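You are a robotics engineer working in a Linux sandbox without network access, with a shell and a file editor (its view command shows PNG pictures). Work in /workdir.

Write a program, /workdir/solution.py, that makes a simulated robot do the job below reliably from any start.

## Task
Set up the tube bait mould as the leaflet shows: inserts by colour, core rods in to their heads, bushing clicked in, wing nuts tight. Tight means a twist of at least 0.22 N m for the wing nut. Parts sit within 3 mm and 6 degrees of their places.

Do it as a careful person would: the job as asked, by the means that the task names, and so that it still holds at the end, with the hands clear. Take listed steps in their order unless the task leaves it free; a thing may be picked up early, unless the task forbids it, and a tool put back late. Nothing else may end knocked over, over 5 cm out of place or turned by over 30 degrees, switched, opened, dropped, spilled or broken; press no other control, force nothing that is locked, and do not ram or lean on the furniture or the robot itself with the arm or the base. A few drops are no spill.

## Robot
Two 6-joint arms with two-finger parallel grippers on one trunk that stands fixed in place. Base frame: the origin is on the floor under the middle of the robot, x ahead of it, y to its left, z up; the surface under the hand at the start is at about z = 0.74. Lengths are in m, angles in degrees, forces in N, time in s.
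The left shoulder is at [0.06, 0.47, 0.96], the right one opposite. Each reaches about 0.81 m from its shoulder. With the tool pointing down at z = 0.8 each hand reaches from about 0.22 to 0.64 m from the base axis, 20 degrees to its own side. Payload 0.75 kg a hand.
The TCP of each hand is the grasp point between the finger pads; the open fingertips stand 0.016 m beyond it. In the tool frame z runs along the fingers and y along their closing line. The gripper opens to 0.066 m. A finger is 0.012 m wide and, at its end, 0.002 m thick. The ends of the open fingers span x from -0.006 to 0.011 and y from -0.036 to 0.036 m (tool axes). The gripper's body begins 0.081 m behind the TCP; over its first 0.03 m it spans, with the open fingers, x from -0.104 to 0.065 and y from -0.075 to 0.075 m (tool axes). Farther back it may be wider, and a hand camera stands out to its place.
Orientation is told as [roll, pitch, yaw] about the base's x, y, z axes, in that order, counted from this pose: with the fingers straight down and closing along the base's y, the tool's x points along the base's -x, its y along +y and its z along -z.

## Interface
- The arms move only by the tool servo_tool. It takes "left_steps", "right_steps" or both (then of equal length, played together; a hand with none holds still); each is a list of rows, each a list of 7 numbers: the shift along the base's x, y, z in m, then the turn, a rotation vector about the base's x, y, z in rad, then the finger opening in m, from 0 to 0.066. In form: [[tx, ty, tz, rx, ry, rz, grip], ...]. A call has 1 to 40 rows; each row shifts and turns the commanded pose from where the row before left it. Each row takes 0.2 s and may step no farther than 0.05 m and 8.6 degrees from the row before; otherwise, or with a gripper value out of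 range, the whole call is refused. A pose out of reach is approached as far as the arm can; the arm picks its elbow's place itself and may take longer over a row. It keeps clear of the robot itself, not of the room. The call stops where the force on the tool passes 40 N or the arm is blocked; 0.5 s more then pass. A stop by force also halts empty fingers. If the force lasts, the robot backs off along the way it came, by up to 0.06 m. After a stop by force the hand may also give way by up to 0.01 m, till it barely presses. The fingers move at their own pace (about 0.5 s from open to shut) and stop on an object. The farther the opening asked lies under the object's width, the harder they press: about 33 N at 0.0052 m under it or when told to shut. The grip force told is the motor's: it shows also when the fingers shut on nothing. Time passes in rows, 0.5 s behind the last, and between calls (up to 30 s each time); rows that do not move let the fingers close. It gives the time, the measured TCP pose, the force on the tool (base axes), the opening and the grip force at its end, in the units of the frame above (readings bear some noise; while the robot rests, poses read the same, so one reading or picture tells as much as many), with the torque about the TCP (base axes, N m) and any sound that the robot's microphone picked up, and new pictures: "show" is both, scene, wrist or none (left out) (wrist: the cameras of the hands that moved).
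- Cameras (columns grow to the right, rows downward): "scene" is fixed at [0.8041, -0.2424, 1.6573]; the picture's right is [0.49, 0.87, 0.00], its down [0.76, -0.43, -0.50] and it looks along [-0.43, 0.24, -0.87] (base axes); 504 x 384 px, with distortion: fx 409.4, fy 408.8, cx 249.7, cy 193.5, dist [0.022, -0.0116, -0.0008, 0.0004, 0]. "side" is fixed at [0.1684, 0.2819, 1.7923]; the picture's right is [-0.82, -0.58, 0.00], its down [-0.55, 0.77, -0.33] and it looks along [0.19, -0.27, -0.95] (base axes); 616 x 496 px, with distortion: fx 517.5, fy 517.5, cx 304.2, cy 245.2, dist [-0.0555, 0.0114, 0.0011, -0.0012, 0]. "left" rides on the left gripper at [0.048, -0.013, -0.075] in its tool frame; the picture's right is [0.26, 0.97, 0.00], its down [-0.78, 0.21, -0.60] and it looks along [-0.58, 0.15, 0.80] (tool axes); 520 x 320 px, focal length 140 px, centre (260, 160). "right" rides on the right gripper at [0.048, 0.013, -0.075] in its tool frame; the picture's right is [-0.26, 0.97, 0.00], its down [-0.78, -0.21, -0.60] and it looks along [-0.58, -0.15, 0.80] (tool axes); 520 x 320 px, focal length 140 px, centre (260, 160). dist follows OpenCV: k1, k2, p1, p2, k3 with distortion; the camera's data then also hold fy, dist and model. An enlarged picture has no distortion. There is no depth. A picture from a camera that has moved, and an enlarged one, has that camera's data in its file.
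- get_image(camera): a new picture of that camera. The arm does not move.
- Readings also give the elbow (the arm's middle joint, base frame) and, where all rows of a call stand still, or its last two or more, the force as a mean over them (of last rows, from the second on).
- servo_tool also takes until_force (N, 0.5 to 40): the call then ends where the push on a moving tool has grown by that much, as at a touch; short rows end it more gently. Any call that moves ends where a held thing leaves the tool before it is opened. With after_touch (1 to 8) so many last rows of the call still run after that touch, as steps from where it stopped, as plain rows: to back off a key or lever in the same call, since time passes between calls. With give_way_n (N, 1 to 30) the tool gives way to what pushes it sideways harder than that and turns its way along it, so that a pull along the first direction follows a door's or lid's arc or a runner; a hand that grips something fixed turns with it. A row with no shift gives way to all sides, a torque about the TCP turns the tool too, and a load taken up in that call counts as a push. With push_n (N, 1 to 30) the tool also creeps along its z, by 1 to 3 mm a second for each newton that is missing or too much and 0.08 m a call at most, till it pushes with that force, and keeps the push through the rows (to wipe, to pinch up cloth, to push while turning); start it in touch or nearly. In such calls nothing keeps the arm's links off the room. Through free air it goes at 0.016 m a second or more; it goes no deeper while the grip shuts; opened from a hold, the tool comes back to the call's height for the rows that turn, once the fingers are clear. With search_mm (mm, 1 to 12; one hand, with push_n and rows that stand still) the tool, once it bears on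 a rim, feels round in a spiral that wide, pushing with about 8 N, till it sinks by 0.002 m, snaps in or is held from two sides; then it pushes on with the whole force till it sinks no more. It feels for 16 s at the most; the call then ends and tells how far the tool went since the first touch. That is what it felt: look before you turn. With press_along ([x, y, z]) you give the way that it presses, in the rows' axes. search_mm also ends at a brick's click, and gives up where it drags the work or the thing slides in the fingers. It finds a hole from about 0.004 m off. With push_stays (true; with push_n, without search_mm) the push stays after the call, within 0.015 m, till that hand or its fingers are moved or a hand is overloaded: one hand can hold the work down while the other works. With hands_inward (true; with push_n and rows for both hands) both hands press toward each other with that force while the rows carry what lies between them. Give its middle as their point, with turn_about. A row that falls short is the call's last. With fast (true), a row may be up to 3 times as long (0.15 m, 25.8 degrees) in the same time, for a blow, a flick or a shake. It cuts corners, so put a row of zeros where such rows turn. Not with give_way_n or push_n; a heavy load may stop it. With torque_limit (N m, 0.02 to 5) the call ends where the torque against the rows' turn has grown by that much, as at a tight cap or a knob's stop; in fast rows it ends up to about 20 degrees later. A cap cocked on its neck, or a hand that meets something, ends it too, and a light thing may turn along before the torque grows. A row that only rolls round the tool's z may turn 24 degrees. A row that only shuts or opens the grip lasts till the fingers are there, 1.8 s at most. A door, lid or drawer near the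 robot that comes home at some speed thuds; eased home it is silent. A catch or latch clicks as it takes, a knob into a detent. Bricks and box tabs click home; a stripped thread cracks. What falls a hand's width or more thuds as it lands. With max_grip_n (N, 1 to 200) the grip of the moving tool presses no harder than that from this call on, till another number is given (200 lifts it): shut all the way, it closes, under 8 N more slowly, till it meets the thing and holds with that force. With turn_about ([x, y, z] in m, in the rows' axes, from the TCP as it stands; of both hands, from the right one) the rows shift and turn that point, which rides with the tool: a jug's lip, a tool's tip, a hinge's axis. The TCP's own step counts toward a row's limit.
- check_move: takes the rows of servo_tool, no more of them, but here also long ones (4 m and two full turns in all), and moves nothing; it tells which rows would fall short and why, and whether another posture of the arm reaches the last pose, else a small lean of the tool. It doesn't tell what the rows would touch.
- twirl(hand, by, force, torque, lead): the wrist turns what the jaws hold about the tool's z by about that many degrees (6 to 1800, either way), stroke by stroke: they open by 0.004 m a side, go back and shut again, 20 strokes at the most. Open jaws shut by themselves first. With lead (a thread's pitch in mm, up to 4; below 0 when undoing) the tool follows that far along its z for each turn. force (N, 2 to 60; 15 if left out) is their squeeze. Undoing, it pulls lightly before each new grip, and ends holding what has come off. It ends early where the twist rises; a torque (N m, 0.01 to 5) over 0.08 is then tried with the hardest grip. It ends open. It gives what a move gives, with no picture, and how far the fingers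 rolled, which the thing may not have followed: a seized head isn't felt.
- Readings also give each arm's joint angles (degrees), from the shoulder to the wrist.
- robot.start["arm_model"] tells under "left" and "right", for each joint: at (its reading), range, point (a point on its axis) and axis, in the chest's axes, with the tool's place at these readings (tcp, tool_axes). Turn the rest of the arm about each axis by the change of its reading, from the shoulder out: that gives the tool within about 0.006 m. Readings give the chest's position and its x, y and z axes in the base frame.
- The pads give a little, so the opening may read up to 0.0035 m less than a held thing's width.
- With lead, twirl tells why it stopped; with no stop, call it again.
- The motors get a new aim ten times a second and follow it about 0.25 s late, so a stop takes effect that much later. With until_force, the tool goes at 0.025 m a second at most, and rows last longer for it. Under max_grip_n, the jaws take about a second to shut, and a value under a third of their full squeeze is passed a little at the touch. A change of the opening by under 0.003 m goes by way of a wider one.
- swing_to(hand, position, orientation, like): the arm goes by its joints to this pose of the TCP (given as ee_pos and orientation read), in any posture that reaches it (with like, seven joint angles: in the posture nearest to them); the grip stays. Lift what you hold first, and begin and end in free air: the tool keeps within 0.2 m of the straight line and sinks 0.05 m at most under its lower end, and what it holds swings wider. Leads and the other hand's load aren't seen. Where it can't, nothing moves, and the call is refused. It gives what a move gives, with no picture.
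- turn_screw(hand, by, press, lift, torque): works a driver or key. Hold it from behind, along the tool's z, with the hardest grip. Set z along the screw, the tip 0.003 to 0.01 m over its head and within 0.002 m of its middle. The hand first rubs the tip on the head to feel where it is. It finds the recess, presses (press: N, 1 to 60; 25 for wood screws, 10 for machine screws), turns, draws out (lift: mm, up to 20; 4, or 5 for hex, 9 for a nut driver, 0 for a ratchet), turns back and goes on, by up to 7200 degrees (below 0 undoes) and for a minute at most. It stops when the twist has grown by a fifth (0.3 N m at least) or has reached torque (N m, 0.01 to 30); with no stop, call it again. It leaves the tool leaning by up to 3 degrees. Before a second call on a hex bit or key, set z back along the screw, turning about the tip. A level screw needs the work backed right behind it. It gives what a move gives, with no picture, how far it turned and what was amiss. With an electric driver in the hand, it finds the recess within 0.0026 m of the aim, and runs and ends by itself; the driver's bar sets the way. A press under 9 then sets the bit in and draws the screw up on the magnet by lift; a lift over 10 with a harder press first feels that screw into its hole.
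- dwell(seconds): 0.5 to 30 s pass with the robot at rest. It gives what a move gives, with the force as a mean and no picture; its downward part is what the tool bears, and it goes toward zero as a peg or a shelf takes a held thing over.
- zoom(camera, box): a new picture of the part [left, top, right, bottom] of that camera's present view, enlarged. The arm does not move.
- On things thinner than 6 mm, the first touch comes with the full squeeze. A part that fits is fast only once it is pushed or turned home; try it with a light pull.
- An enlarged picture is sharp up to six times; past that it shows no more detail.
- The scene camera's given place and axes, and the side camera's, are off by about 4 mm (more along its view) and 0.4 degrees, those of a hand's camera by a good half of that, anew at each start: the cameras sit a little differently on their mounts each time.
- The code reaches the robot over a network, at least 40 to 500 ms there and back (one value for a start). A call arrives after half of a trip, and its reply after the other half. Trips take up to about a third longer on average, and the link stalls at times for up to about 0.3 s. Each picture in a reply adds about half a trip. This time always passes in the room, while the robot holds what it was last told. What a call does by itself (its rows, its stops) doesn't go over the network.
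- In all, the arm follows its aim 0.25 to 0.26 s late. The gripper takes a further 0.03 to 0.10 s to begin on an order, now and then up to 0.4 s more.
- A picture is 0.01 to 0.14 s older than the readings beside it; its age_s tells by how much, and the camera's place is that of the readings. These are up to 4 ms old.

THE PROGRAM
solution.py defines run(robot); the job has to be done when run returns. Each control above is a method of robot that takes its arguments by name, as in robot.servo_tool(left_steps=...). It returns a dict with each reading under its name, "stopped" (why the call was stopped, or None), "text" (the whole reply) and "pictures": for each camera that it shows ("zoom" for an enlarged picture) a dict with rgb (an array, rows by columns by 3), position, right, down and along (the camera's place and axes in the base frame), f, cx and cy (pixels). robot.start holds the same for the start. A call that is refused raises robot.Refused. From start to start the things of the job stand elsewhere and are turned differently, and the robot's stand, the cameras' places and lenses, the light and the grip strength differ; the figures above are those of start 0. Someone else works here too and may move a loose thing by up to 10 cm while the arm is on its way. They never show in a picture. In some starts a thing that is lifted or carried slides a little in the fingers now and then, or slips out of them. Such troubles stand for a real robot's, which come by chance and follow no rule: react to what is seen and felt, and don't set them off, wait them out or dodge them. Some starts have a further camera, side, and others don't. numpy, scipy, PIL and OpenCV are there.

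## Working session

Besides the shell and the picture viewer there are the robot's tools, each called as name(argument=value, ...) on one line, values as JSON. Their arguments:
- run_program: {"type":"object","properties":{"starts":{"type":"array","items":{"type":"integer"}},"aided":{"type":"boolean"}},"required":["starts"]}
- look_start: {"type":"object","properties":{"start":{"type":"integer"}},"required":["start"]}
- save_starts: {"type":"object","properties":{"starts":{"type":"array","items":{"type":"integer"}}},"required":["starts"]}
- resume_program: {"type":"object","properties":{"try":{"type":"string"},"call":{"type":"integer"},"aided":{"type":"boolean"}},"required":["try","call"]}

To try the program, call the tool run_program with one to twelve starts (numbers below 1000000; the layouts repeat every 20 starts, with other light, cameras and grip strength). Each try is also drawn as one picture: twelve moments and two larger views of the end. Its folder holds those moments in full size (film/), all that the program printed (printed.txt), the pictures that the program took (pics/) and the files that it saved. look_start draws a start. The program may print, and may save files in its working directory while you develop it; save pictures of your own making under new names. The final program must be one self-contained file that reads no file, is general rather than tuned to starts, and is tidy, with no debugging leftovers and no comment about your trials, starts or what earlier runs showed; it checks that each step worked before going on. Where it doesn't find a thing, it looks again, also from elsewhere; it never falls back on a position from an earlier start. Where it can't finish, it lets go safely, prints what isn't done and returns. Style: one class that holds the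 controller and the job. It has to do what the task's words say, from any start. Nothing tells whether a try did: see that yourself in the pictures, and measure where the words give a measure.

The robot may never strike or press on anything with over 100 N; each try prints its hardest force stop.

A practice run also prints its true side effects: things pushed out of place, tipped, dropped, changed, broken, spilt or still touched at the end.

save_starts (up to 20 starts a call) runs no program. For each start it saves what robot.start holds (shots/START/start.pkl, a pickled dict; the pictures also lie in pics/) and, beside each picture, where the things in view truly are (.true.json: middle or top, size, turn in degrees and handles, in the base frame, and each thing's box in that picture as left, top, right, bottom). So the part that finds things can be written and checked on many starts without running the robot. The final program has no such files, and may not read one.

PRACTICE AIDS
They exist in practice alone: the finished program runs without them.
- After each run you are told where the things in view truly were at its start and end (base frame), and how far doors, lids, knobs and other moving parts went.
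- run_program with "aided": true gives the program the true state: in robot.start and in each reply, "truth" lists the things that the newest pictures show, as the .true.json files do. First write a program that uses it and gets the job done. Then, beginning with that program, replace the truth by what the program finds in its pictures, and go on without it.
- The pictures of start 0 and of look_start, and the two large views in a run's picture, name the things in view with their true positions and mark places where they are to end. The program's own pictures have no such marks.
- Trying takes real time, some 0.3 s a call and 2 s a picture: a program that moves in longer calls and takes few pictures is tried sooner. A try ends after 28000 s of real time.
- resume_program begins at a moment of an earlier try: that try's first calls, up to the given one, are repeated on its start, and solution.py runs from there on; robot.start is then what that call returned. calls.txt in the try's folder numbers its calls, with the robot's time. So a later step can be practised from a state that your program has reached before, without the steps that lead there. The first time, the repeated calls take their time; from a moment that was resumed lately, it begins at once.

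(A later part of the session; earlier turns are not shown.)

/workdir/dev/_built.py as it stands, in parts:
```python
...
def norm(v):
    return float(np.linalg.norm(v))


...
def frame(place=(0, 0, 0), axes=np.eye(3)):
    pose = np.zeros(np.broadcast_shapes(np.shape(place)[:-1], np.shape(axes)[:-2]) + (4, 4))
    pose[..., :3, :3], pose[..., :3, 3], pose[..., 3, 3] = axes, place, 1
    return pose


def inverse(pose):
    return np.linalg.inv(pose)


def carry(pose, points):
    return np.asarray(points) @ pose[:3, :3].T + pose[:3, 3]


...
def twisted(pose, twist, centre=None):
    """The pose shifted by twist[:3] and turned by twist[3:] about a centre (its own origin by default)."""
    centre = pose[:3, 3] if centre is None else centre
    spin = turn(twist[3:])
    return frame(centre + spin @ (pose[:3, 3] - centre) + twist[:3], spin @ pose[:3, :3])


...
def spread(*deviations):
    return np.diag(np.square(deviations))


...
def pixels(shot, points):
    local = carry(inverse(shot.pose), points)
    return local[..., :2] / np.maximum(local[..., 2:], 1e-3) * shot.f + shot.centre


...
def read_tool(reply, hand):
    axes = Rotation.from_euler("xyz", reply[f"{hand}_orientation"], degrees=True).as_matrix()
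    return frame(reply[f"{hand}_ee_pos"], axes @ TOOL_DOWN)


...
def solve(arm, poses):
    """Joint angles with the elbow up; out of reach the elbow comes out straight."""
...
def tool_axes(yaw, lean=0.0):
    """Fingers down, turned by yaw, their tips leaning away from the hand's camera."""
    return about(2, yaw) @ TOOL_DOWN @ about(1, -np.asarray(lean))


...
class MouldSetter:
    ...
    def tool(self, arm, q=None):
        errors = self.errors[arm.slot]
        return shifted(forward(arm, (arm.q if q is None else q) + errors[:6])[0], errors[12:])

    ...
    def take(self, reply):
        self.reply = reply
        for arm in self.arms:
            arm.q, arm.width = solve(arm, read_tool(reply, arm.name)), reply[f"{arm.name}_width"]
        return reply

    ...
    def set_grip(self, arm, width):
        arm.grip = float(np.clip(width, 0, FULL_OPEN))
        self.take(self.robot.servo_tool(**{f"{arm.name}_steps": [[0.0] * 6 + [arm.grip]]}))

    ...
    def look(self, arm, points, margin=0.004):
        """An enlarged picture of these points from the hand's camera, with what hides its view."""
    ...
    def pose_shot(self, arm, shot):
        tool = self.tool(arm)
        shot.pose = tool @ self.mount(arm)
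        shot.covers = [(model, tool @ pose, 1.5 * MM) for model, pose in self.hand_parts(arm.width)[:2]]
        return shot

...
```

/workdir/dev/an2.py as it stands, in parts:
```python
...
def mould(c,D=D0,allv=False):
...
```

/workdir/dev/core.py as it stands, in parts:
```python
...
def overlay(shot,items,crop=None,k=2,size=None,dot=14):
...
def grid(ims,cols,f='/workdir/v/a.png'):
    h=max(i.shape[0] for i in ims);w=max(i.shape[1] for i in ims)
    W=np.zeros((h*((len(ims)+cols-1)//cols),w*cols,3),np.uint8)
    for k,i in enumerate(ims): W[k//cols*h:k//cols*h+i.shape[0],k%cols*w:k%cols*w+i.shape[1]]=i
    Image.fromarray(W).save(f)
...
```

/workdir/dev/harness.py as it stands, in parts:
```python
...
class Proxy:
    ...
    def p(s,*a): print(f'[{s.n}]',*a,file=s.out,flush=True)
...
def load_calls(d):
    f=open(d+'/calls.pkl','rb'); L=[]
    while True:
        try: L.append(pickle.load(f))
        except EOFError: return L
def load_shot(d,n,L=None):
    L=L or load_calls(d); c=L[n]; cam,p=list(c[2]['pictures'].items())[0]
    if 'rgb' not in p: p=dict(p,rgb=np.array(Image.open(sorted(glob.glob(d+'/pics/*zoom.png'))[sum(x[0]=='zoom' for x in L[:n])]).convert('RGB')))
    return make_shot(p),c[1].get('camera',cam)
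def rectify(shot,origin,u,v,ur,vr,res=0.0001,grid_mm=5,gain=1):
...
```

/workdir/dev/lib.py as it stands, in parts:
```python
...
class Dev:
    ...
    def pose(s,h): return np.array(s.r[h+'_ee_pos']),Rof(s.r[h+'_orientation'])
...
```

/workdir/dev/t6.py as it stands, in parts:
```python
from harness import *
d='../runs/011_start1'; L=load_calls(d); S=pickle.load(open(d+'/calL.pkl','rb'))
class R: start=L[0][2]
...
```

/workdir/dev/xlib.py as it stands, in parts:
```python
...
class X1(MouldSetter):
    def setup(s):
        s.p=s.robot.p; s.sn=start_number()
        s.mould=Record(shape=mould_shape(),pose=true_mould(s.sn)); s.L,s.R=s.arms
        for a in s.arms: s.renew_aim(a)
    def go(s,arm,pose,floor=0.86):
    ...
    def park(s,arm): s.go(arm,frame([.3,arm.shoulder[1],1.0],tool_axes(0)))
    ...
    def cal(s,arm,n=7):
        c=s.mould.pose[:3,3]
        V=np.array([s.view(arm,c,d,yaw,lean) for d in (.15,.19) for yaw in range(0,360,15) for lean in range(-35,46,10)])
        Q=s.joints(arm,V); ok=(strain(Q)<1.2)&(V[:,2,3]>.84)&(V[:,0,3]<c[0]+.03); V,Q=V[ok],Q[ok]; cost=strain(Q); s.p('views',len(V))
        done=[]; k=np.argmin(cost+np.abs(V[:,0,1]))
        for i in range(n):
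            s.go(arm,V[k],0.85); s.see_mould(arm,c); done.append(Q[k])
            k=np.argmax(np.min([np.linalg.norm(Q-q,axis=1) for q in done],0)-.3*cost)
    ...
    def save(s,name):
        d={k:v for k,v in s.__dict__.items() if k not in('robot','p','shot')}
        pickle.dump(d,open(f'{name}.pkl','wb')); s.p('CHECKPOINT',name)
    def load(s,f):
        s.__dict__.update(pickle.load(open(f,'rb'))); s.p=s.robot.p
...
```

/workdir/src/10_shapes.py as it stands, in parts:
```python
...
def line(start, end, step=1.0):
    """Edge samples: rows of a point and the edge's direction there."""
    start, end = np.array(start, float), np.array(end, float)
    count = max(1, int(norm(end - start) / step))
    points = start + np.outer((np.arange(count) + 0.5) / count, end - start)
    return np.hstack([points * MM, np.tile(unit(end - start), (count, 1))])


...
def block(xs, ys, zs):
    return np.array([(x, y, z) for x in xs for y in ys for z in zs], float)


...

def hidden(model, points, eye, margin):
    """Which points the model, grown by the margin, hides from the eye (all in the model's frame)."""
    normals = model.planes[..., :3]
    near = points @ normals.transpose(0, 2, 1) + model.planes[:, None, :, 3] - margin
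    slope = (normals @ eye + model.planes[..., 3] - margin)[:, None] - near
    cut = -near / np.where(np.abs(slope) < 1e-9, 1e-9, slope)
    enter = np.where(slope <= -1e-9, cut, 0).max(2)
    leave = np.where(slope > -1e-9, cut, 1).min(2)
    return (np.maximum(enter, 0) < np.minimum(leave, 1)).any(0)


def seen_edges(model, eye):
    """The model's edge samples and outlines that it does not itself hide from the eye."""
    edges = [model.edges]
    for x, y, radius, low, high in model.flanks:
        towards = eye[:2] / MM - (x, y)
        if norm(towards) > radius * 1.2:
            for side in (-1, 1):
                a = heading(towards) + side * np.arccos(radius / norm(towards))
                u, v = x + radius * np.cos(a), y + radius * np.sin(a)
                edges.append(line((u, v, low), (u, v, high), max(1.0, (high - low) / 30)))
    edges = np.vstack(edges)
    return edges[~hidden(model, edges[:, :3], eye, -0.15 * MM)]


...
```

```bash
cd /workdir; cat runs/012_start1/log.txt | cut -c1-220; ls runs/012_start1; cat v/m.py; python v/m.py v/a.png 3 0.9 runs/012_start1/0*.png
```

```text
[3] go right [ 0.2  0.2 -1.6]mm [-0.2  0.4 -0. ]deg None
[3] views 128
[4] go left [ 2.  -0.4  2.6]mm [ 0.18 -0.2  -0.22]deg None
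[5] cal 237 [-2.4  6.5  3.5]mm [ 1.25  0.72 -0.74]deg [-0.   0.3  0.1  0.5 -1.5 -1.2] [ 0.2 -0.1  0.3]
[7] go left [ 1.3 -3.   3.5]mm [-0.63 -0.44  0.46]deg None
[8] cal 258 [ 4.1 -2.6  3.2]mm [-0.26 -0.01  0.06]deg [-0.2  0.3  0.2  0.7 -1.4 -1.6] [-2.2 -0.2  0.6]
[9] go left [-0.1 -1.1  1.7]mm [-0.44  0.21  0.07]deg None
[10] cal 278 [ 3.   0.8 -0.8]mm [-0.06 -0.38  0.29]deg [-0.3  0.2 -0.1  0.6 -0.8 -1.8] [-2.3 -0.8  1.7]
[11] go left [-0.4  0.6 -1.1]mm [-0.05 -0.07 -0.05]deg None
[12] cal 240 [-0.4  0.2 -0.1]mm [ 0.04  0.06 -0.04]deg [-0.2  0.3 -0.2  0.5 -0.8 -1.7] [-2.4 -0.9  1.9]
[13] go left [-0.1  0.6  0.3]mm [-0.02 -0.08  0.25]deg None
[14] cal 325 [-0.5  0.2 -0.6]mm [-0.08  0.13 -0.05]deg [-0.2  0.5 -0.4  0.5 -0.8 -1.5] [-2.8 -0.9  2.1]
[15] go left [ 0.8 -0.3  1.3]mm [ 0.06 -0.18  0.1 ]deg None
[16] cal 257 [ 0.6 -0.3  0.3]mm [ 0.03  0.08 -0.07]deg [-0.2  0.5 -0.4  0.5 -0.8 -1.5] [-2.9 -0.7  2.8]
[17] go left [-0.4 -0.6  0.9]mm [-0.1  -0.3   0.05]deg None
[18] find pin [ 3.5 -0.3 -0.3]mm [ 0.   -0.01  0.  ]deg 0.70 125 [315.5 341.7 765.7]
[21] go left [ 2.  -0.3  2.6]mm [-0.25 -0.65  0.07]deg None
[22] settle [ 1.1 -0.   1.6]mm [ 0.13 -0.3   0.11]deg
[23] settle [-1.2 -0.4 -0.9]mm [-0.08  0.3  -0.09]deg
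[24] settle [ 0.1  0.7 -0. ]mm [ 0.15 -0.07 -0.19]deg
[25] grab pin width 10.7 F 32.6 [-1.1   0.87  3.12] [0.3 0.6 0.2]mm [ 0.15 -0.07 -0.09]deg
[26] lift [-0.2  0.1 -5.4] 10.7
[27] inhand pin [-0.5 -0.6 -0.2]mm [ 0.3  -0.04  0.  ]deg 0.75 28 held [ 2.7 -0.1 20. ] axis [-0.004 -0.003  1.   ] w 10.7
[29] go left [ 1.   0.8 -0.6]mm [ 0.28  0.25 -0.06]deg None
[30] cover 221 [-0.4  0.2  0.1]mm [ 0.07  0.11 -0.06]deg
[31] inhand pin [-0.1 -0.  -0. ]mm [ 0.02  0.07 -0.  ]deg 0.82 29 held [ 2.8 -0.2 20. ] axis [-0.004  0.004  1.   ] w 10.7
[31] CHECKPOINT pin
[32] settle [0.6 1.  1.2]mm [0.13 0.1  0.04]deg
[33] settle [-0.2  0.   1.4]mm [0.13 0.1  0.04]deg
[34] settle [-0.  -0.3  1.5]mm [-0.01 -0.04  0.03]deg
[35] settle [ 0.2 -0.8  1.1]mm [-0.09 -0.25  0.03]deg
[36] press -2 rel [34.5 85.5 13. ] F [-0.1 -0.3  3.8] w 10.7 None
[37] press -5 rel [34.6 85.4  9.6] F [-0.5  1.9  3.2] w 10.7 None
[38] press -8 rel [34.5 85.3  6.1] F [ 0.4 -0.4  1.9] w 10.7 None
[39] press -11 rel [34.6 85.3  4. ] F [ 0.7 -1.9  1.1] w 10.7 None
[40] press -14 rel [34.5 85.4  0.8] F [-2.7  3.3  3.8] w 10.7 None
[41] press -17 rel [34.5 85.4  0.1] F [-3.   2.8  6.4] w 10.7 None
[42] press -20 rel [34.7 85.3  0.1] F [-3.6  3.9 11.7] w 10.7 None
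[43] press -23 rel [35.2 84.8  0.1] F [-5.9  6.1 13.7] w 10.7 None
[44] inhand pin [0. 0. 0.]mm [0. 0. 0.]deg 0.00 0 held [ 2.8 -0.2 20. ] axis [-0.002  0.001  1.   ] w 10.7
[46] lift [-0.2 -1.2 -4.3] 29.6
[47] find pin [ 1.5 -1.  -1.5]mm [-2.49 -4.54  0.01]deg 0.66 125 [475.5  83.3 774.8]
[48]     get_image stopped: None | taken
[48] TRUE guide pin [0.537, -0.005, 0.766] -32.0 0 [0.751, 0.781]
[48] TRUE guide pin [0.47, 0.085, 0.778] -78.0 0 [0.763, 0.793]
[48] CHECKPOINT pinin
[50] go left [-1.   0.4  0.8]mm [-0.07 -0.56  0.17]deg None
[51] find lid [ 3.5 -0.1 -0.1]mm [-0.2   0.23 -0.18]deg 0.68 397 [488.5 289.9 762.9]
[53] go left [ 0.8 -1.  -0.8]mm [ 0.12 -0.02 -0.1 ]deg None
[54] settle [ 0.5 -0.4  0.2]mm [ 0.13 -0.03  0.04]deg
[55] grab lid width 27.4 F 33.7 [1.02 0.37 4.85] [0.8 0.1 0.7]mm [0.06 0.04 0.11]deg
[55] CHECKPOINT lidgrab
[56] lift [  1.4  -0.7 -12.2] 27.4
[57] lift [  2.2  -0.4 -11.9] 27.4
[58] lift [  2.5  -0.3 -11.5] 27.4
[59] inhand lid [ 1.   0.9 -2.5]mm [ 0.49 -2.79  0.04]deg 0.70 216 held [ 9.9  1.9 38.8] axis [ 0.02  -0.042  0.999] w 27.4
[60]     get_image stopped: None | taken
[60] TRUE tube mould lid [0.474, 0.296, 0.834] -90.0 4 [0.807, 0.861]
[60] CHECKPOINT lidup
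018_findpin.png
027_handpin.png
030_mould.png
031_handpin.png
044_handpin.png
047_findpin.png
051_findlid.png
059_handlid.png
calls.pkl
calls.txt
film
film.png
lidgrab.pkl
lidup.pkl
log.txt
pics
pin.pkl
pinin.pkl
printed.txt
solution.py
#!/usr/bin/env python3
"""montage: m.py out.png cols scale files..."""
import sys
from PIL import Image, ImageDraw
out,cols,sc=sys.argv[1],int(sys.argv[2]),float(sys.argv[3])
ims=[Image.open(f).convert('RGB') for f in sys.argv[4:]]
w=int(max(i.width for i in ims)*sc);h=int(max(i.height for i in ims)*sc)
W=Image.new('RGB',(w*cols,h*((len(ims)+cols-1)//cols)))
for k,(i,f) in enumerate(zip(ims,sys.argv[4:])):
    i=i.resize((int(i.width*sc),int(i.height*sc)),Image.LANCZOS)
    ImageDraw.Draw(i).text((3,3),f.split('/')[-1][:-4],fill=(255,255,0))
    W.paste(i,((k%cols)*w,(k//cols)*h))
W.save(out)
```

View /workdir/v/a.png

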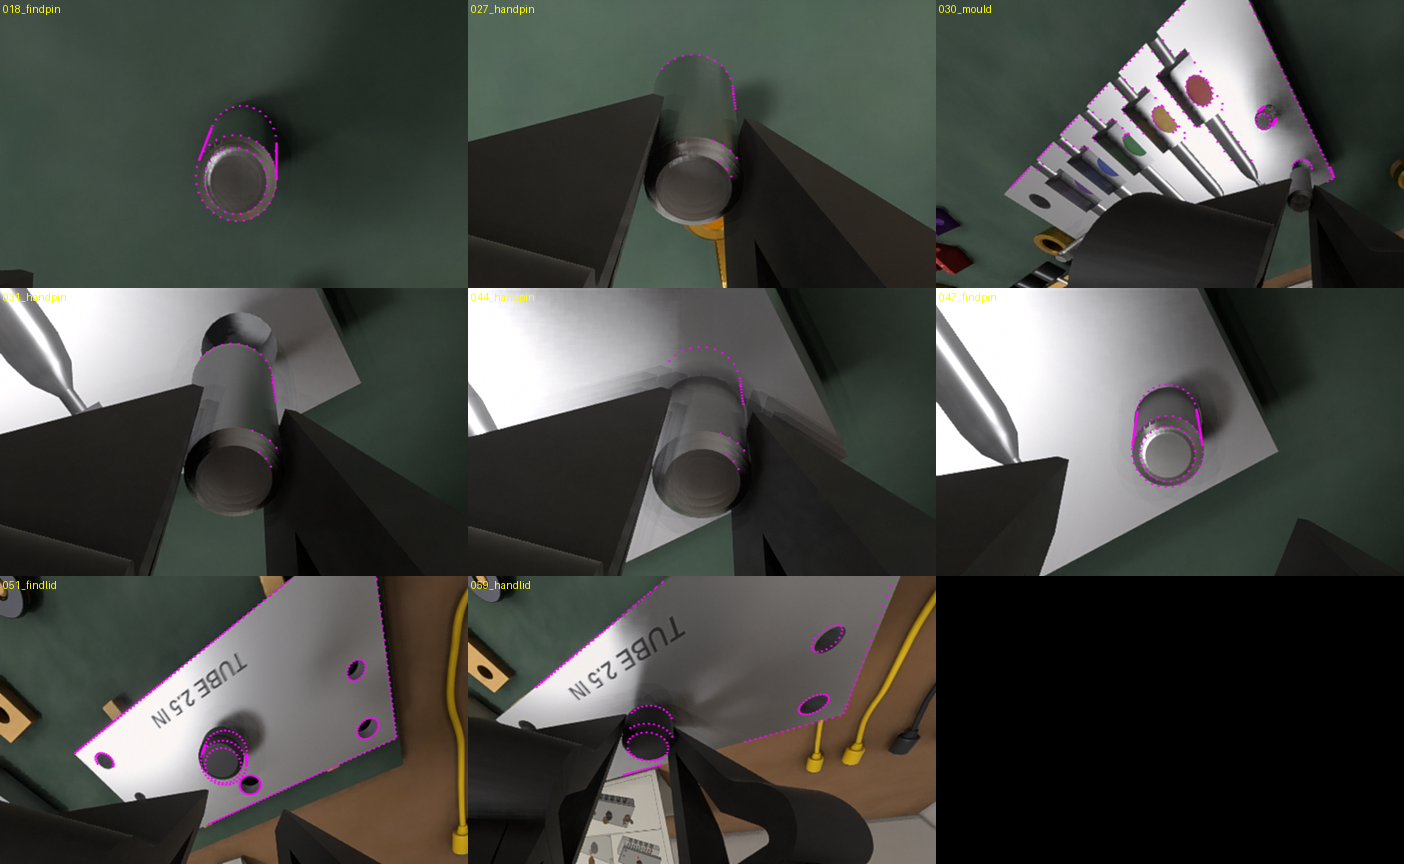

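```bash
cd /workdir/dev; cat > t9.py <<'EOF'
from xlib import *
d='/workdir/runs/012_start1'; L=load_calls(d)
J=X1.__new__(X1); J.__dict__.update(pickle.load(open(d+'/lidup.pkl','rb'))); a=J.arms[0]
for n in range(54,59):
    r=L[n][2]; q=solve(a,read_tool(r,'left')); T=J.tool(a,q); print(n,mm(T[:3,3]),T[:3,2].round(3),(q/DEG).round(2),r['left_ft_torque'])
print('aim-q',((a.aim-a.q)/DEG).round(2),a.direction,(a.lead/DEG).round(2).T)
lid=J.things[1]; shot,_=load_shot(d,59,L); J.pose_shot(a,shot); print(mm(J.mould.pose[:3,3]))
shot.covers=[(m,p,0) for m,p,_ in shot.covers]
for rot in (-4,-2,0,2):
  P=twisted(lid.pose,np.r_[0,0,0,J.tool(a)[:3,1]*rot*DEG],carry(lid.pose,[0,0,.03]))
  f=fit([shot],lid.shape,P,spread(*[3*MM]*3,*[3*DEG]*3),centre=carry(lid.pose,[0,0,.03]),widths=(9,7,5,4,3,2,1.4,1,.7,.7)); print(mm(f.pose[:3,3]),f.pose[:3,2].round(3),f.score,f.count)
grid([overlay(shot,[(lid.shape,f.pose)],k=3)],1)
EOF
python t9.py
```

```text
54 [488.4 290.2 801. ] [ 0.182 -0.185 -0.966] [-19.78  27.88 104.19 -11.82  35.57  35.17] [0.1, 0.17, -0.05]
55 [488.1 289.6 800.5] [ 0.183 -0.184 -0.966] [-19.9   27.92 104.26 -11.71  35.41  35.07] [-0.22, 0.46, -0.11]
56 [483.9 290.8 817.3] [ 0.163 -0.173 -0.971] [-20.04  25.75 103.73 -10.33  39.33  33.51] [-0.08, -0.17, 0.06]
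57 [480.5 292.  833.9] [ 0.14  -0.16  -0.977] [-20.16  23.94 102.63  -9.1   43.69  31.93] [-0.13, -0.16, 0.03]
58 [477.2 294.3 850.7] [ 0.12  -0.148 -0.982] [-20.14  22.13 101.59  -8.18  47.8   30.76] [-0.11, -0.15, 0.06]
aim-q [-0.3  -2.61 -1.09 -0.06 -0.02 -0.01] [-1. -1. -1.  1.  1. -1.] [[-0.19 -0.36 -0.06  0.27 -0.06 -0.35]
 [ 0.12  0.74  0.46  0.12  0.25  0.11]
 [ 0.   -1.26 -1.72 -0.26 -0.04 -0.  ]]
[438.1  -0.3 776.6]
[476.9 296.3 810.2] [ 0.013 -0.042  0.999] 0.7035656564420266 273
[476.9 296.3 810.2] [ 0.014 -0.042  0.999] 0.7035079513911744 273
[476.8 296.3 810.2] [ 0.015 -0.043  0.999] 0.7034298384037341 273
[476.8 296.3 810.2] [ 0.015 -0.043  0.999] 0.7033388188936577 273
```

View /workdir/v/a.png

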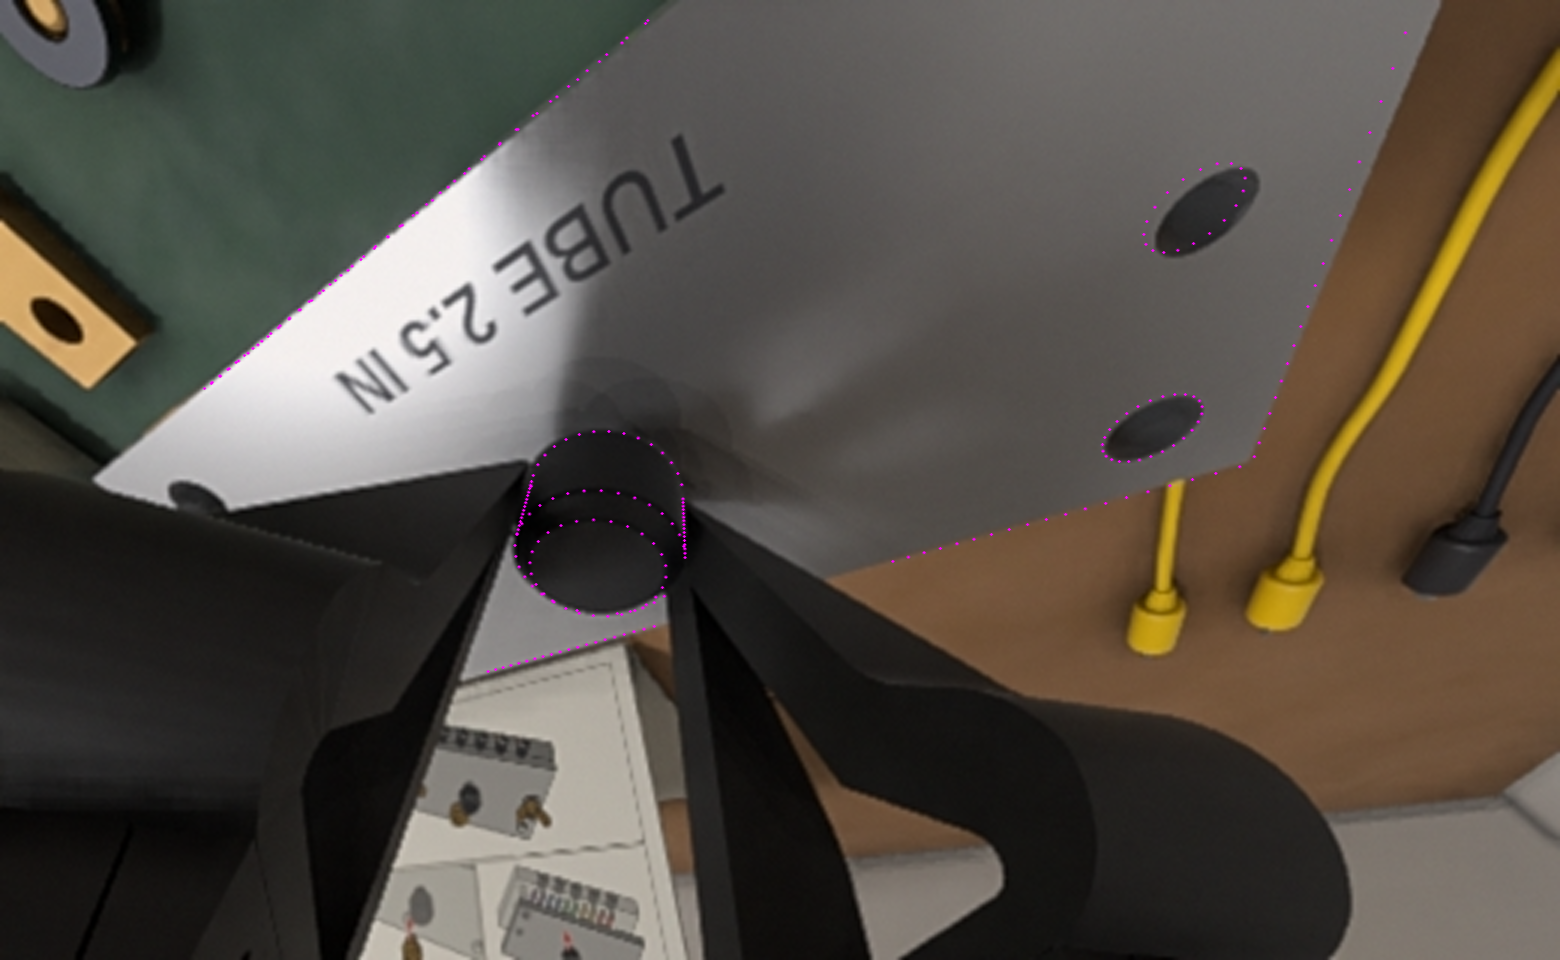

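```bash
cd /workdir/dev; cat > t9.py <<'EOF'
from xlib import *
d='/workdir/runs/012_start1'; L=load_calls(d)
J=X1.__new__(X1); J.__dict__.update(pickle.load(open(d+'/lidup.pkl','rb'))); a=J.arms[0]
held=pickle.load(open(d+'/lidgrab.pkl','rb'))['things'][1].held
lid=J.things[1]; shot,_=load_shot(d,59,L); J.pose_shot(a,shot)
shot.covers=[(m,p,0) for m,p,_ in shot.covers]
P=J.tool(a)@held; print(mm(P[:3,3]),P[:3,2])
f=fit([shot],lid.shape,P,spread(*[2*MM]*3,*[3*DEG]*3),centre=carry(lid.pose,[0,0,.03]),widths=(14,9,7,5,4,3,2,1.4,1,.7,.7)); print(mm(f.pose[:3,3]),f.pose[:3,2].round(3),f.score,f.count,tw(f.twist))
grid([overlay(shot,[(lid.shape,P)],k=1.5),overlay(shot,[(lid.shape,f.pose)],k=1.5)],2)
EOF
python t9.py
```

```text
[475.8 295.6 812.8] [ 0.0686 -0.0337  0.9971]
[476.8 296.3 810.3] [ 0.016 -0.043  0.999] 0.7027948366242122 273 [-0.4  0.5 -2.5]mm [ 0.51 -3.01  0.06]deg
```

View /workdir/v/a.png

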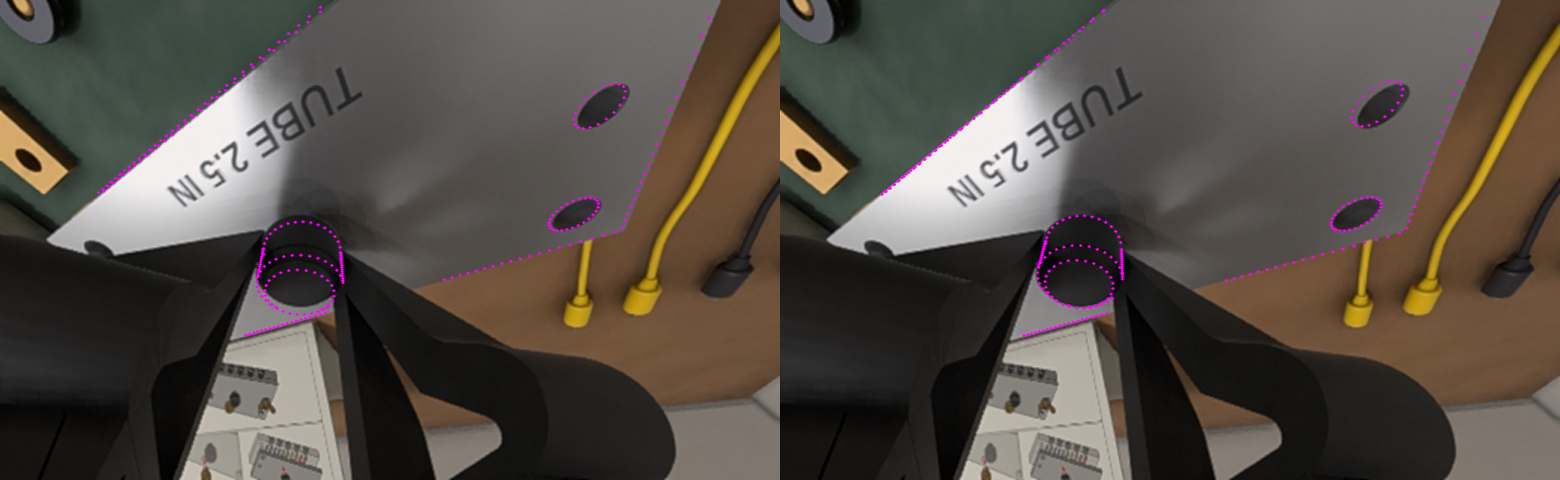

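```bash
cd /workdir/dev; cat > t9.py <<'EOF'
from xlib import *
d='/workdir/runs/011_start1'; L=load_calls(d)
J=X1.__new__(X1); J.__dict__.update(pickle.load(open(d+'/calL.pkl','rb'))); a=J.arms[0]
ns=[int(l[1:l.index(']')]) for l in open(d+'/log.txt') if 'shot knob' in l]; print(ns,mm(J.mould.pose[:3,3]))
ims=[]
O=carry(J.mould.pose,[.05,.29,-.001])
for n in ns:
    shot,_=load_shot(d,n,L); a.q=solve(a,shot.pose@inverse(a.camera)); J.pose_shot(a,shot); print(mm(shot.pose[:3,3]-O))
    ims.append(rectify(shot,O,X,-Y,(-60,60),(-110,110),.0003,10))
grid(ims[:4],4)
EOF
python t9.py
```

```text
[63, 66, 69, 72, 75, 79, 82] [438.1   0.  776.2]
[-20.   -0.9 125.2]
[-78.6  -1.2  93.2]
[-37.9 -66.8  93.2]
[-40.8  68.2  93. ]
[25.5 72.3 94.9]
[ 25.6 -75.6  95.1]
[-81.8 -47.6  74.1]
```

View /workdir/v/a.png

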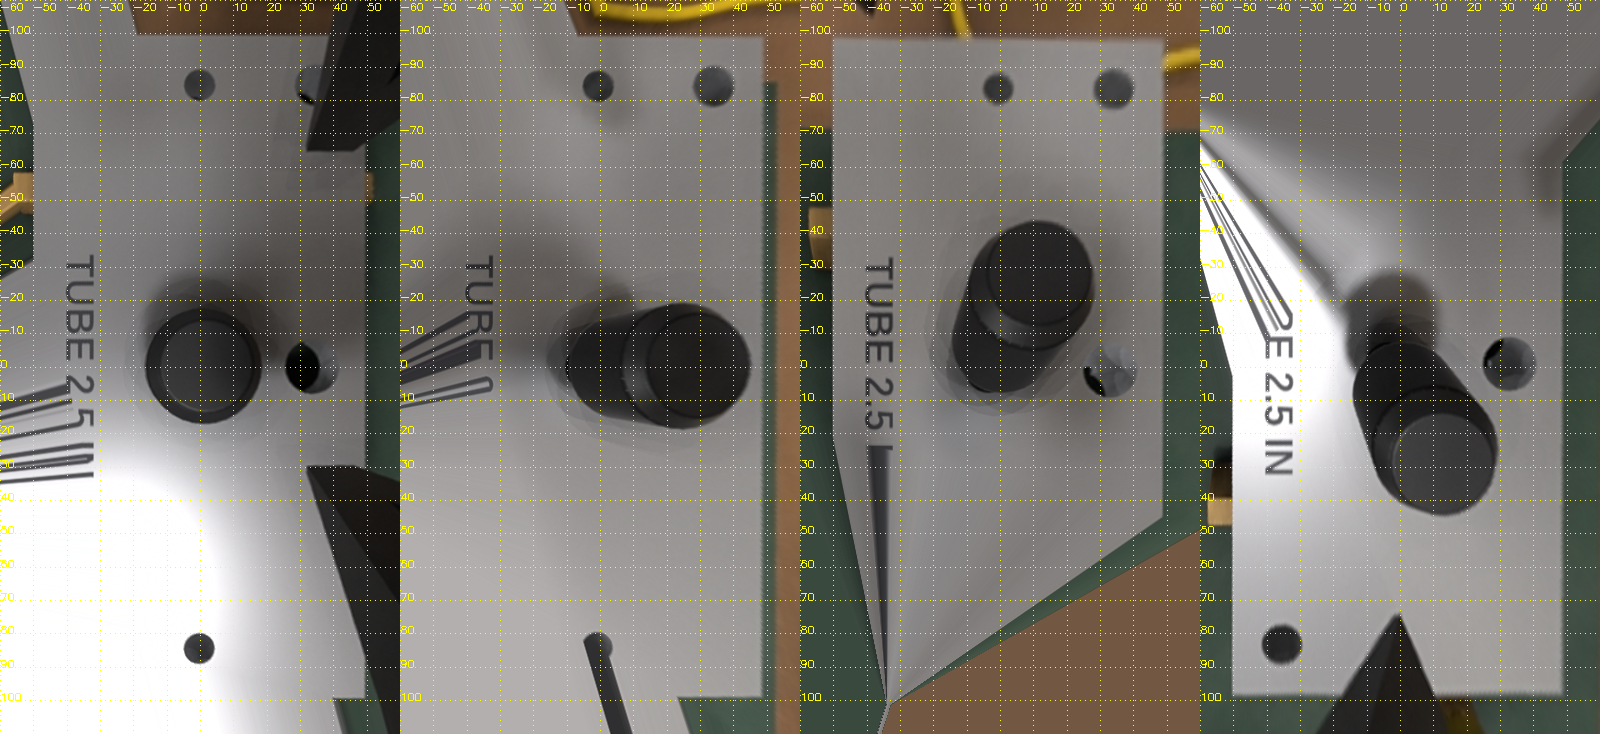

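```bash
cd /workdir/dev; python - <<'EOF'
import re
f='/workdir/src/10_shapes.py'; s=open(f).read()
s=s.replace('''def hidden(model, points, eye, margin):
    """Which points the model, grown by the margin, hides from the eye (all in the model's frame)."""
    normals = model.planes[..., :3]
    near = points @ normals.transpose(0, 2, 1) + model.planes[:, None, :, 3] - margin
    slope = (normals @ eye + model.planes[..., 3] - margin)[:, None] - near
''','''def hidden(model, points, eye, margin, grazing=0.0):
    """Which points the model, grown by the margin, hides from the eye (all in the model's frame).

    A point that is seen along a face, at an angle under grazing, counts as hidden too.
    """
    normals = model.planes[..., :3]
    near = points @ normals.transpose(0, 2, 1) + model.planes[:, None, :, 3] - margin
    slope = (normals @ eye + model.planes[..., 3] - margin - grazing * norm(eye - model.middle))[:, None] - near
''')
s=s.replace('''    edges = [model.edges]
    for x, y''','''    edges = [model.edges[~hidden(model, model.edges[:, :3], eye, -0.15 * MM, 10 * DEG)]]
    for x, y''')
s=s.replace('''                edges.append(line((u, v, low), (u, v, high), max(1.0, (high - low) / 30)))
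    edges = np.vstack(edges)
    return edges[~hidden(model, edges[:, :3], eye, -0.15 * MM)]''','''                outline = line((u, v, low), (u, v, high), max(1.0, (high - low) / 30))
                edges.append(outline[~hidden(model, outline[:, :3], eye, -0.15 * MM)])
    return np.vstack(edges)''')
open(f,'w').write(s)
EOF
cat > t9.py <<'EOF'
from xlib import *
d='/workdir/runs/012_start1'; L=load_calls(d)
J=X1.__new__(X1); J.__dict__.update(pickle.load(open(d+'/lidup.pkl','rb'))); a=J.arms[0]
held=pickle.load(open(d+'/lidgrab.pkl','rb'))['things'][1].held
lid=J.things[1]; shot,_=load_shot(d,59,L); J.pose_shot(a,shot)
shot.covers=[(m,p,0) for m,p,_ in shot.covers]
P=J.tool(a)@held; print(mm(P[:3,3]),P[:3,2])
f=fit([shot],lid.shape,P,spread(*[2*MM]*3,*[3*DEG]*3),centre=carry(lid.pose,[0,0,.03]),widths=(14,9,7,5,4,3,2,1.4,1,.7,.7)); print(mm(f.pose[:3,3]),f.pose[:3,2].round(3),f.score,f.count,tw(f.twist))
ims=[overlay(shot,[(lid.shape,f.pose)],k=1.5)]
for n,w in ((59,.0274),(27,.0107),(47,.0296)):
    shot,_=load_shot(d,n,L); a.q=solve(a,shot.pose@inverse(a.camera)); J.pose_shot(a,shot); T=J.tool(a)
    im=cv2.resize(shot.rgb,None,fx=1.5,fy=1.5); im=np.clip(im*1.8,0,255).astype(np.uint8)
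    for sd in (-1,1):
        for x0,x1,y in ((10,20.5,0),(0,-10.5,0)):
            P=np.array([[x0,0,16],[x1,0,-30]])*MM+sd*w/2*Y; uv=pixels(shot,carry(T,P))*1.5; cv2.line(im,tuple(uv[0].astype(int)),tuple(uv[1].astype(int)),(255,0,255),1,cv2.LINE_AA)
        P=np.array([[10,0,16],[0,0,16]])*MM+sd*w/2*Y; uv=pixels(shot,carry(T,P))*1.5; cv2.line(im,tuple(uv[0].astype(int)),tuple(uv[1].astype(int)),(255,255,0),1,cv2.LINE_AA)
        P=np.array([[10,1.6*sd,16],[25,21*sd,-30]])*MM+sd*w/2*Y; uv=pixels(shot,carry(T,P))*1.5; cv2.line(im,tuple(uv[0].astype(int)),tuple(uv[1].astype(int)),(0,255,255),1,cv2.LINE_AA)
    ims.append(im)
grid(ims,2)
EOF
python t9.py
```

```text
[475.8 295.6 812.8] [ 0.0686 -0.0337  0.9971]
[476.3 296.9 809.5] [ 0.049 -0.067  0.997] 0.7217025682294436 211 [-0.   0.3 -3.3]mm [ 1.9  -1.13 -0.16]deg
```

View /workdir/v/a.png

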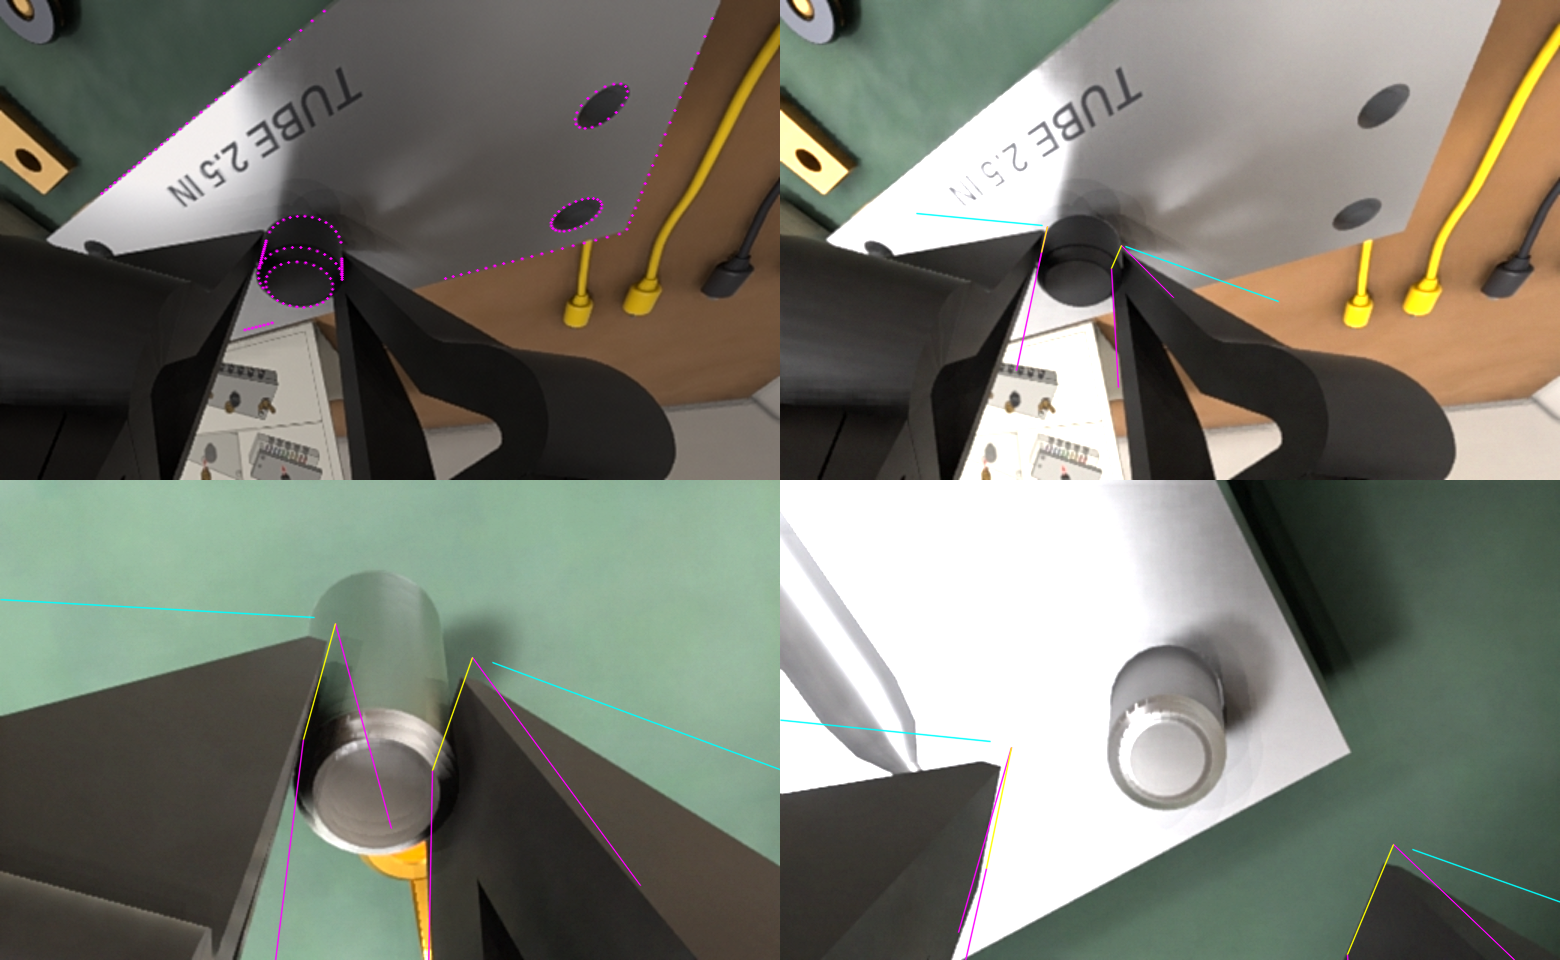

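```bash
cd /workdir; cat > dev/exp.py <<'EOF'
from xlib import *
def run(robot):
    J=X1(Proxy(robot)); J.setup(); p=J.p; L,R=J.arms
    for a,b in ((L,R),(R,L)):
        J.park(b); J.cal(a,7); c=J.mould.pose[:3,3]
        A=tool_axes((-45 if a is L else 45)*DEG,30*DEG); J.go(a,frame(c+[0.02,0,0]-.075*A[:,2]+.02*A[:,0],A))
        for w in (.066,.05,.034,.018,.004,0):
            J.set_grip(a,w); J.robot.dwell(seconds=.5); J.take(J.robot.last)
            J.look(a,carry(J.tool(a),block((0,10),(-w/MM/2,w/MM/2),(16,-12))*MM),.004); p('fingers',a.name,a.width)
        J.set_grip(a,.066)
    J.save('both')
EOF
```

```text
(no output)
```

run_program(starts=[1,2,5])

```text
start 1: the program crashed; ended at 104 s after 43 calls; force stops 0; side effects: none; picture: runs/013_start1/film.png
truly, at the start (base frame, m): guide pin middle [0.537, -0.005, 0.766], turned -32.0 degrees; guide pin middle [0.312, 0.342, 0.766], turned -63.0 degrees; red skirt insert middle [0.379, -0.276, 0.759], turned -136.0 degrees; core rod middle [0.476, -0.19, 0.765], turned -90.0 degrees; gold skirt insert middle [0.394, -0.371, 0.759], turned -54.0 degrees; core rod middle [0.476, -0.228, 0.765], turned -90.0 degrees; green skirt insert middle [0.276, -0.179, 0.759], turned -46.0 degrees; core rod middle [0.476, -0.266, 0.765], turned -90.0 degrees; blue skirt insert middle [0.31, -0.307, 0.759], turned 110.0 degrees; core rod middle [0.476, -0.304, 0.765], turned -90.0 degrees; purple skirt insert middle [0.354, -0.225, 0.759], turned 144.0 degrees; core rod middle [0.476, -0.342, 0.765], turned -90.0 degrees; tube mould lid middle [0.485, 0.29, 0.784], turned -90.0 degrees; clamp washer middle [0.36, 0.225, 0.761], turned -90.0 degrees; clamp washer middle [0.36, 0.275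, 0.761], turned -90.0 degrees; sprue bushing middle [0.425, -0.132, 0.762], turned -101.0 degrees
truly, at the end (base frame, m): guide pin middle [0.537, -0.005, 0.766], turned -32.0 degrees; guide pin middle [0.312, 0.342, 0.766], turned -63.0 degrees; red skirt insert middle [0.379, -0.276, 0.759], turned -136.0 degrees; core rod middle [0.476, -0.19, 0.765], turned -90.0 degrees; gold skirt insert middle [0.394, -0.371, 0.759], turned -54.0 degrees; core rod middle [0.476, -0.228, 0.765], turned -90.0 degrees; green skirt insert middle [0.276, -0.179, 0.759], turned -46.0 degrees; core rod middle [0.476, -0.266, 0.765], turned -90.0 degrees; blue skirt insert middle [0.31, -0.307, 0.759], turned 110.0 degrees; core rod middle [0.476, -0.304, 0.765], turned -90.0 degrees; purple skirt insert middle [0.354, -0.225, 0.759], turned 144.0 degrees; core rod middle [0.476, -0.342, 0.765], turned -90.0 degrees; tube mould lid middle [0.485, 0.29, 0.784], turned -90.0 degrees; clamp washer middle [0.36, 0.225, 0.761], turned -90.0 degrees; clamp washer middle [0.36, 0.275, 0.761], turned -90.0 degrees; sprue bushing middle [0.425, -0.132, 0.762], turned -101.0 degrees
Traceback (most recent call last):
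  File "/workdir/dev/exp.py", line 5, in run
    J.park(b); J.cal(a,7); c=J.mould.pose[:3,3]
               ~~~~~^^^^^
  File "/workdir/dev/xlib.py", line 26, in cal
    s.go(arm,V[k],0.85); s.see_mould(arm,c); done.append(Q[k])
    ~~~~^^^^^^^^^^^^^^^
  File "/workdir/dev/xlib.py", line 8, in go
    q=s.joints(arm,pose); assert np.isfinite(strain(q)),(q/DEG)
                                 ~~~~~~~~~~~^^^^^^^^^^^
AssertionError: [  54.2645   28.9049   88.5271   -6.1413   39.7851 -170.4163]

start 2: the program ran to its end; ended at 147 s after 73 calls; force stops 0; side effects: none; picture: runs/013_start2/film.png
truly, at the start (base frame, m): guide pin middle [0.44, 0.051, 0.766], turned -26.0 degrees; guide pin middle [0.497, 0.305, 0.766], turned -145.0 degrees; red skirt insert middle [0.465, -0.28, 0.759], turned -90.0 degrees; core rod middle [0.575, -0.19, 0.765], turned -90.0 degrees; gold skirt insert middle [0.399, -0.339, 0.759], turned 98.0 degrees; core rod middle [0.575, -0.228, 0.765], turned -90.0 degrees; green skirt insert middle [0.359, -0.175, 0.759], turned -58.0 degrees; core rod middle [0.575, -0.266, 0.765], turned -90.0 degrees; blue skirt insert middle [0.465, -0.32, 0.759], turned -90.0 degrees; core rod middle [0.575, -0.304, 0.765], turned -90.0 degrees; purple skirt insert middle [0.497, -0.237, 0.759], turned -113.0 degrees; core rod middle [0.575, -0.342, 0.765], turned -90.0 degrees; tube mould lid middle [0.585, 0.29, 0.784], turned -90.0 degrees; clamp washer middle [0.46, 0.225, 0.761], turned -90.0 degrees; clamp washer middle [0.46, 0.275, 0.761], turned -90.0 degrees; sprue bushing middle [0.405, -0.157, 0.762], turned -79.0 degrees
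truly, at the end (base frame, m): guide pin middle [0.44, 0.051, 0.766], turned -26.0 degrees; guide pin middle [0.497, 0.305, 0.766], turned -145.0 degrees; red skirt insert middle [0.465, -0.28, 0.759], turned -90.0 degrees; core rod middle [0.575, -0.19, 0.765], turned -90.0 degrees; gold skirt insert middle [0.399, -0.339, 0.759], turned 98.0 degrees; core rod middle [0.575, -0.228, 0.765], turned -90.0 degrees; green skirt insert middle [0.359, -0.175, 0.759], turned -58.0 degrees; core rod middle [0.575, -0.266, 0.765], turned -90.0 degrees; blue skirt insert middle [0.465, -0.32, 0.759], turned -90.0 degrees; core rod middle [0.575, -0.304, 0.765], turned -90.0 degrees; purple skirt insert middle [0.497, -0.237, 0.759], turned -113.0 degrees; core rod middle [0.575, -0.342, 0.765], turned -90.0 degrees; tube mould lid middle [0.585, 0.29, 0.784], turned -90.0 degrees; clamp washer middle [0.46, 0.225, 0.761], turned -90.0 degrees; clamp washer middle [0.46, 0.275, 0.761], turned -90.0 degrees; sprue bushing middle [0.405, -0.157, 0.762], turned -79.0 degrees

start 5: the program ran to its end; ended at 172 s after 76 calls; force stops 0; side effects: none; picture: runs/013_start5/film.png
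truly, at the start (base frame, m): guide pin middle [0.36, 0.153, 0.766], turned -137.0 degrees; guide pin middle [0.316, 0.206, 0.766], turned 29.0 degrees; red skirt insert middle [0.312, -0.212, 0.759], turned 34.0 degrees; core rod middle [0.525, -0.14, 0.765], turned -90.0 degrees; gold skirt insert middle [0.412, -0.293, 0.759], turned 71.0 degrees; core rod middle [0.525, -0.178, 0.765], turned -90.0 degrees; green skirt insert middle [0.394, -0.137, 0.759], turned -90.0 degrees; core rod middle [0.525, -0.216, 0.765], turned -90.0 degrees; blue skirt insert middle [0.32, -0.274, 0.759], turned 7.0 degrees; core rod middle [0.525, -0.254, 0.765], turned -90.0 degrees; purple skirt insert middle [0.318, -0.165, 0.759], turned -146.0 degrees; core rod middle [0.525, -0.292, 0.765], turned -90.0 degrees; tube mould lid middle [0.535, 0.34, 0.784], turned -90.0 degrees; clamp washer middle [0.41, 0.275, 0.761], turned -90.0 degrees; clamp washer middle [0.41, 0.325, 0.761], turned -90.0 degrees; sprue bushing middle [0.368, 0.005, 0.762], turned 163.0 degrees
truly, at the end (base frame, m): guide pin middle [0.36, 0.153, 0.766], turned -137.0 degrees; guide pin middle [0.316, 0.206, 0.766], turned 29.0 degrees; red skirt insert middle [0.312, -0.212, 0.759], turned 34.0 degrees; core rod middle [0.525, -0.14, 0.765], turned -90.0 degrees; gold skirt insert middle [0.412, -0.293, 0.759], turned 71.0 degrees; core rod middle [0.525, -0.178, 0.765], turned -90.0 degrees; green skirt insert middle [0.394, -0.137, 0.759], turned -90.0 degrees; core rod middle [0.525, -0.216, 0.765], turned -90.0 degrees; blue skirt insert middle [0.32, -0.274, 0.759], turned 7.0 degrees; core rod middle [0.525, -0.254, 0.765], turned -90.0 degrees; purple skirt insert middle [0.318, -0.165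, 0.759], turned -146.0 degrees; core rod middle [0.525, -0.292, 0.765], turned -90.0 degrees; tube mould lid middle [0.535, 0.34, 0.784], turned -90.0 degrees; clamp washer middle [0.41, 0.275, 0.761], turned -90.0 degrees; clamp washer middle [0.41, 0.325, 0.761], turned -90.0 degrees; sprue bushing middle [0.368, 0.005, 0.762], turned 163.0 degrees
```

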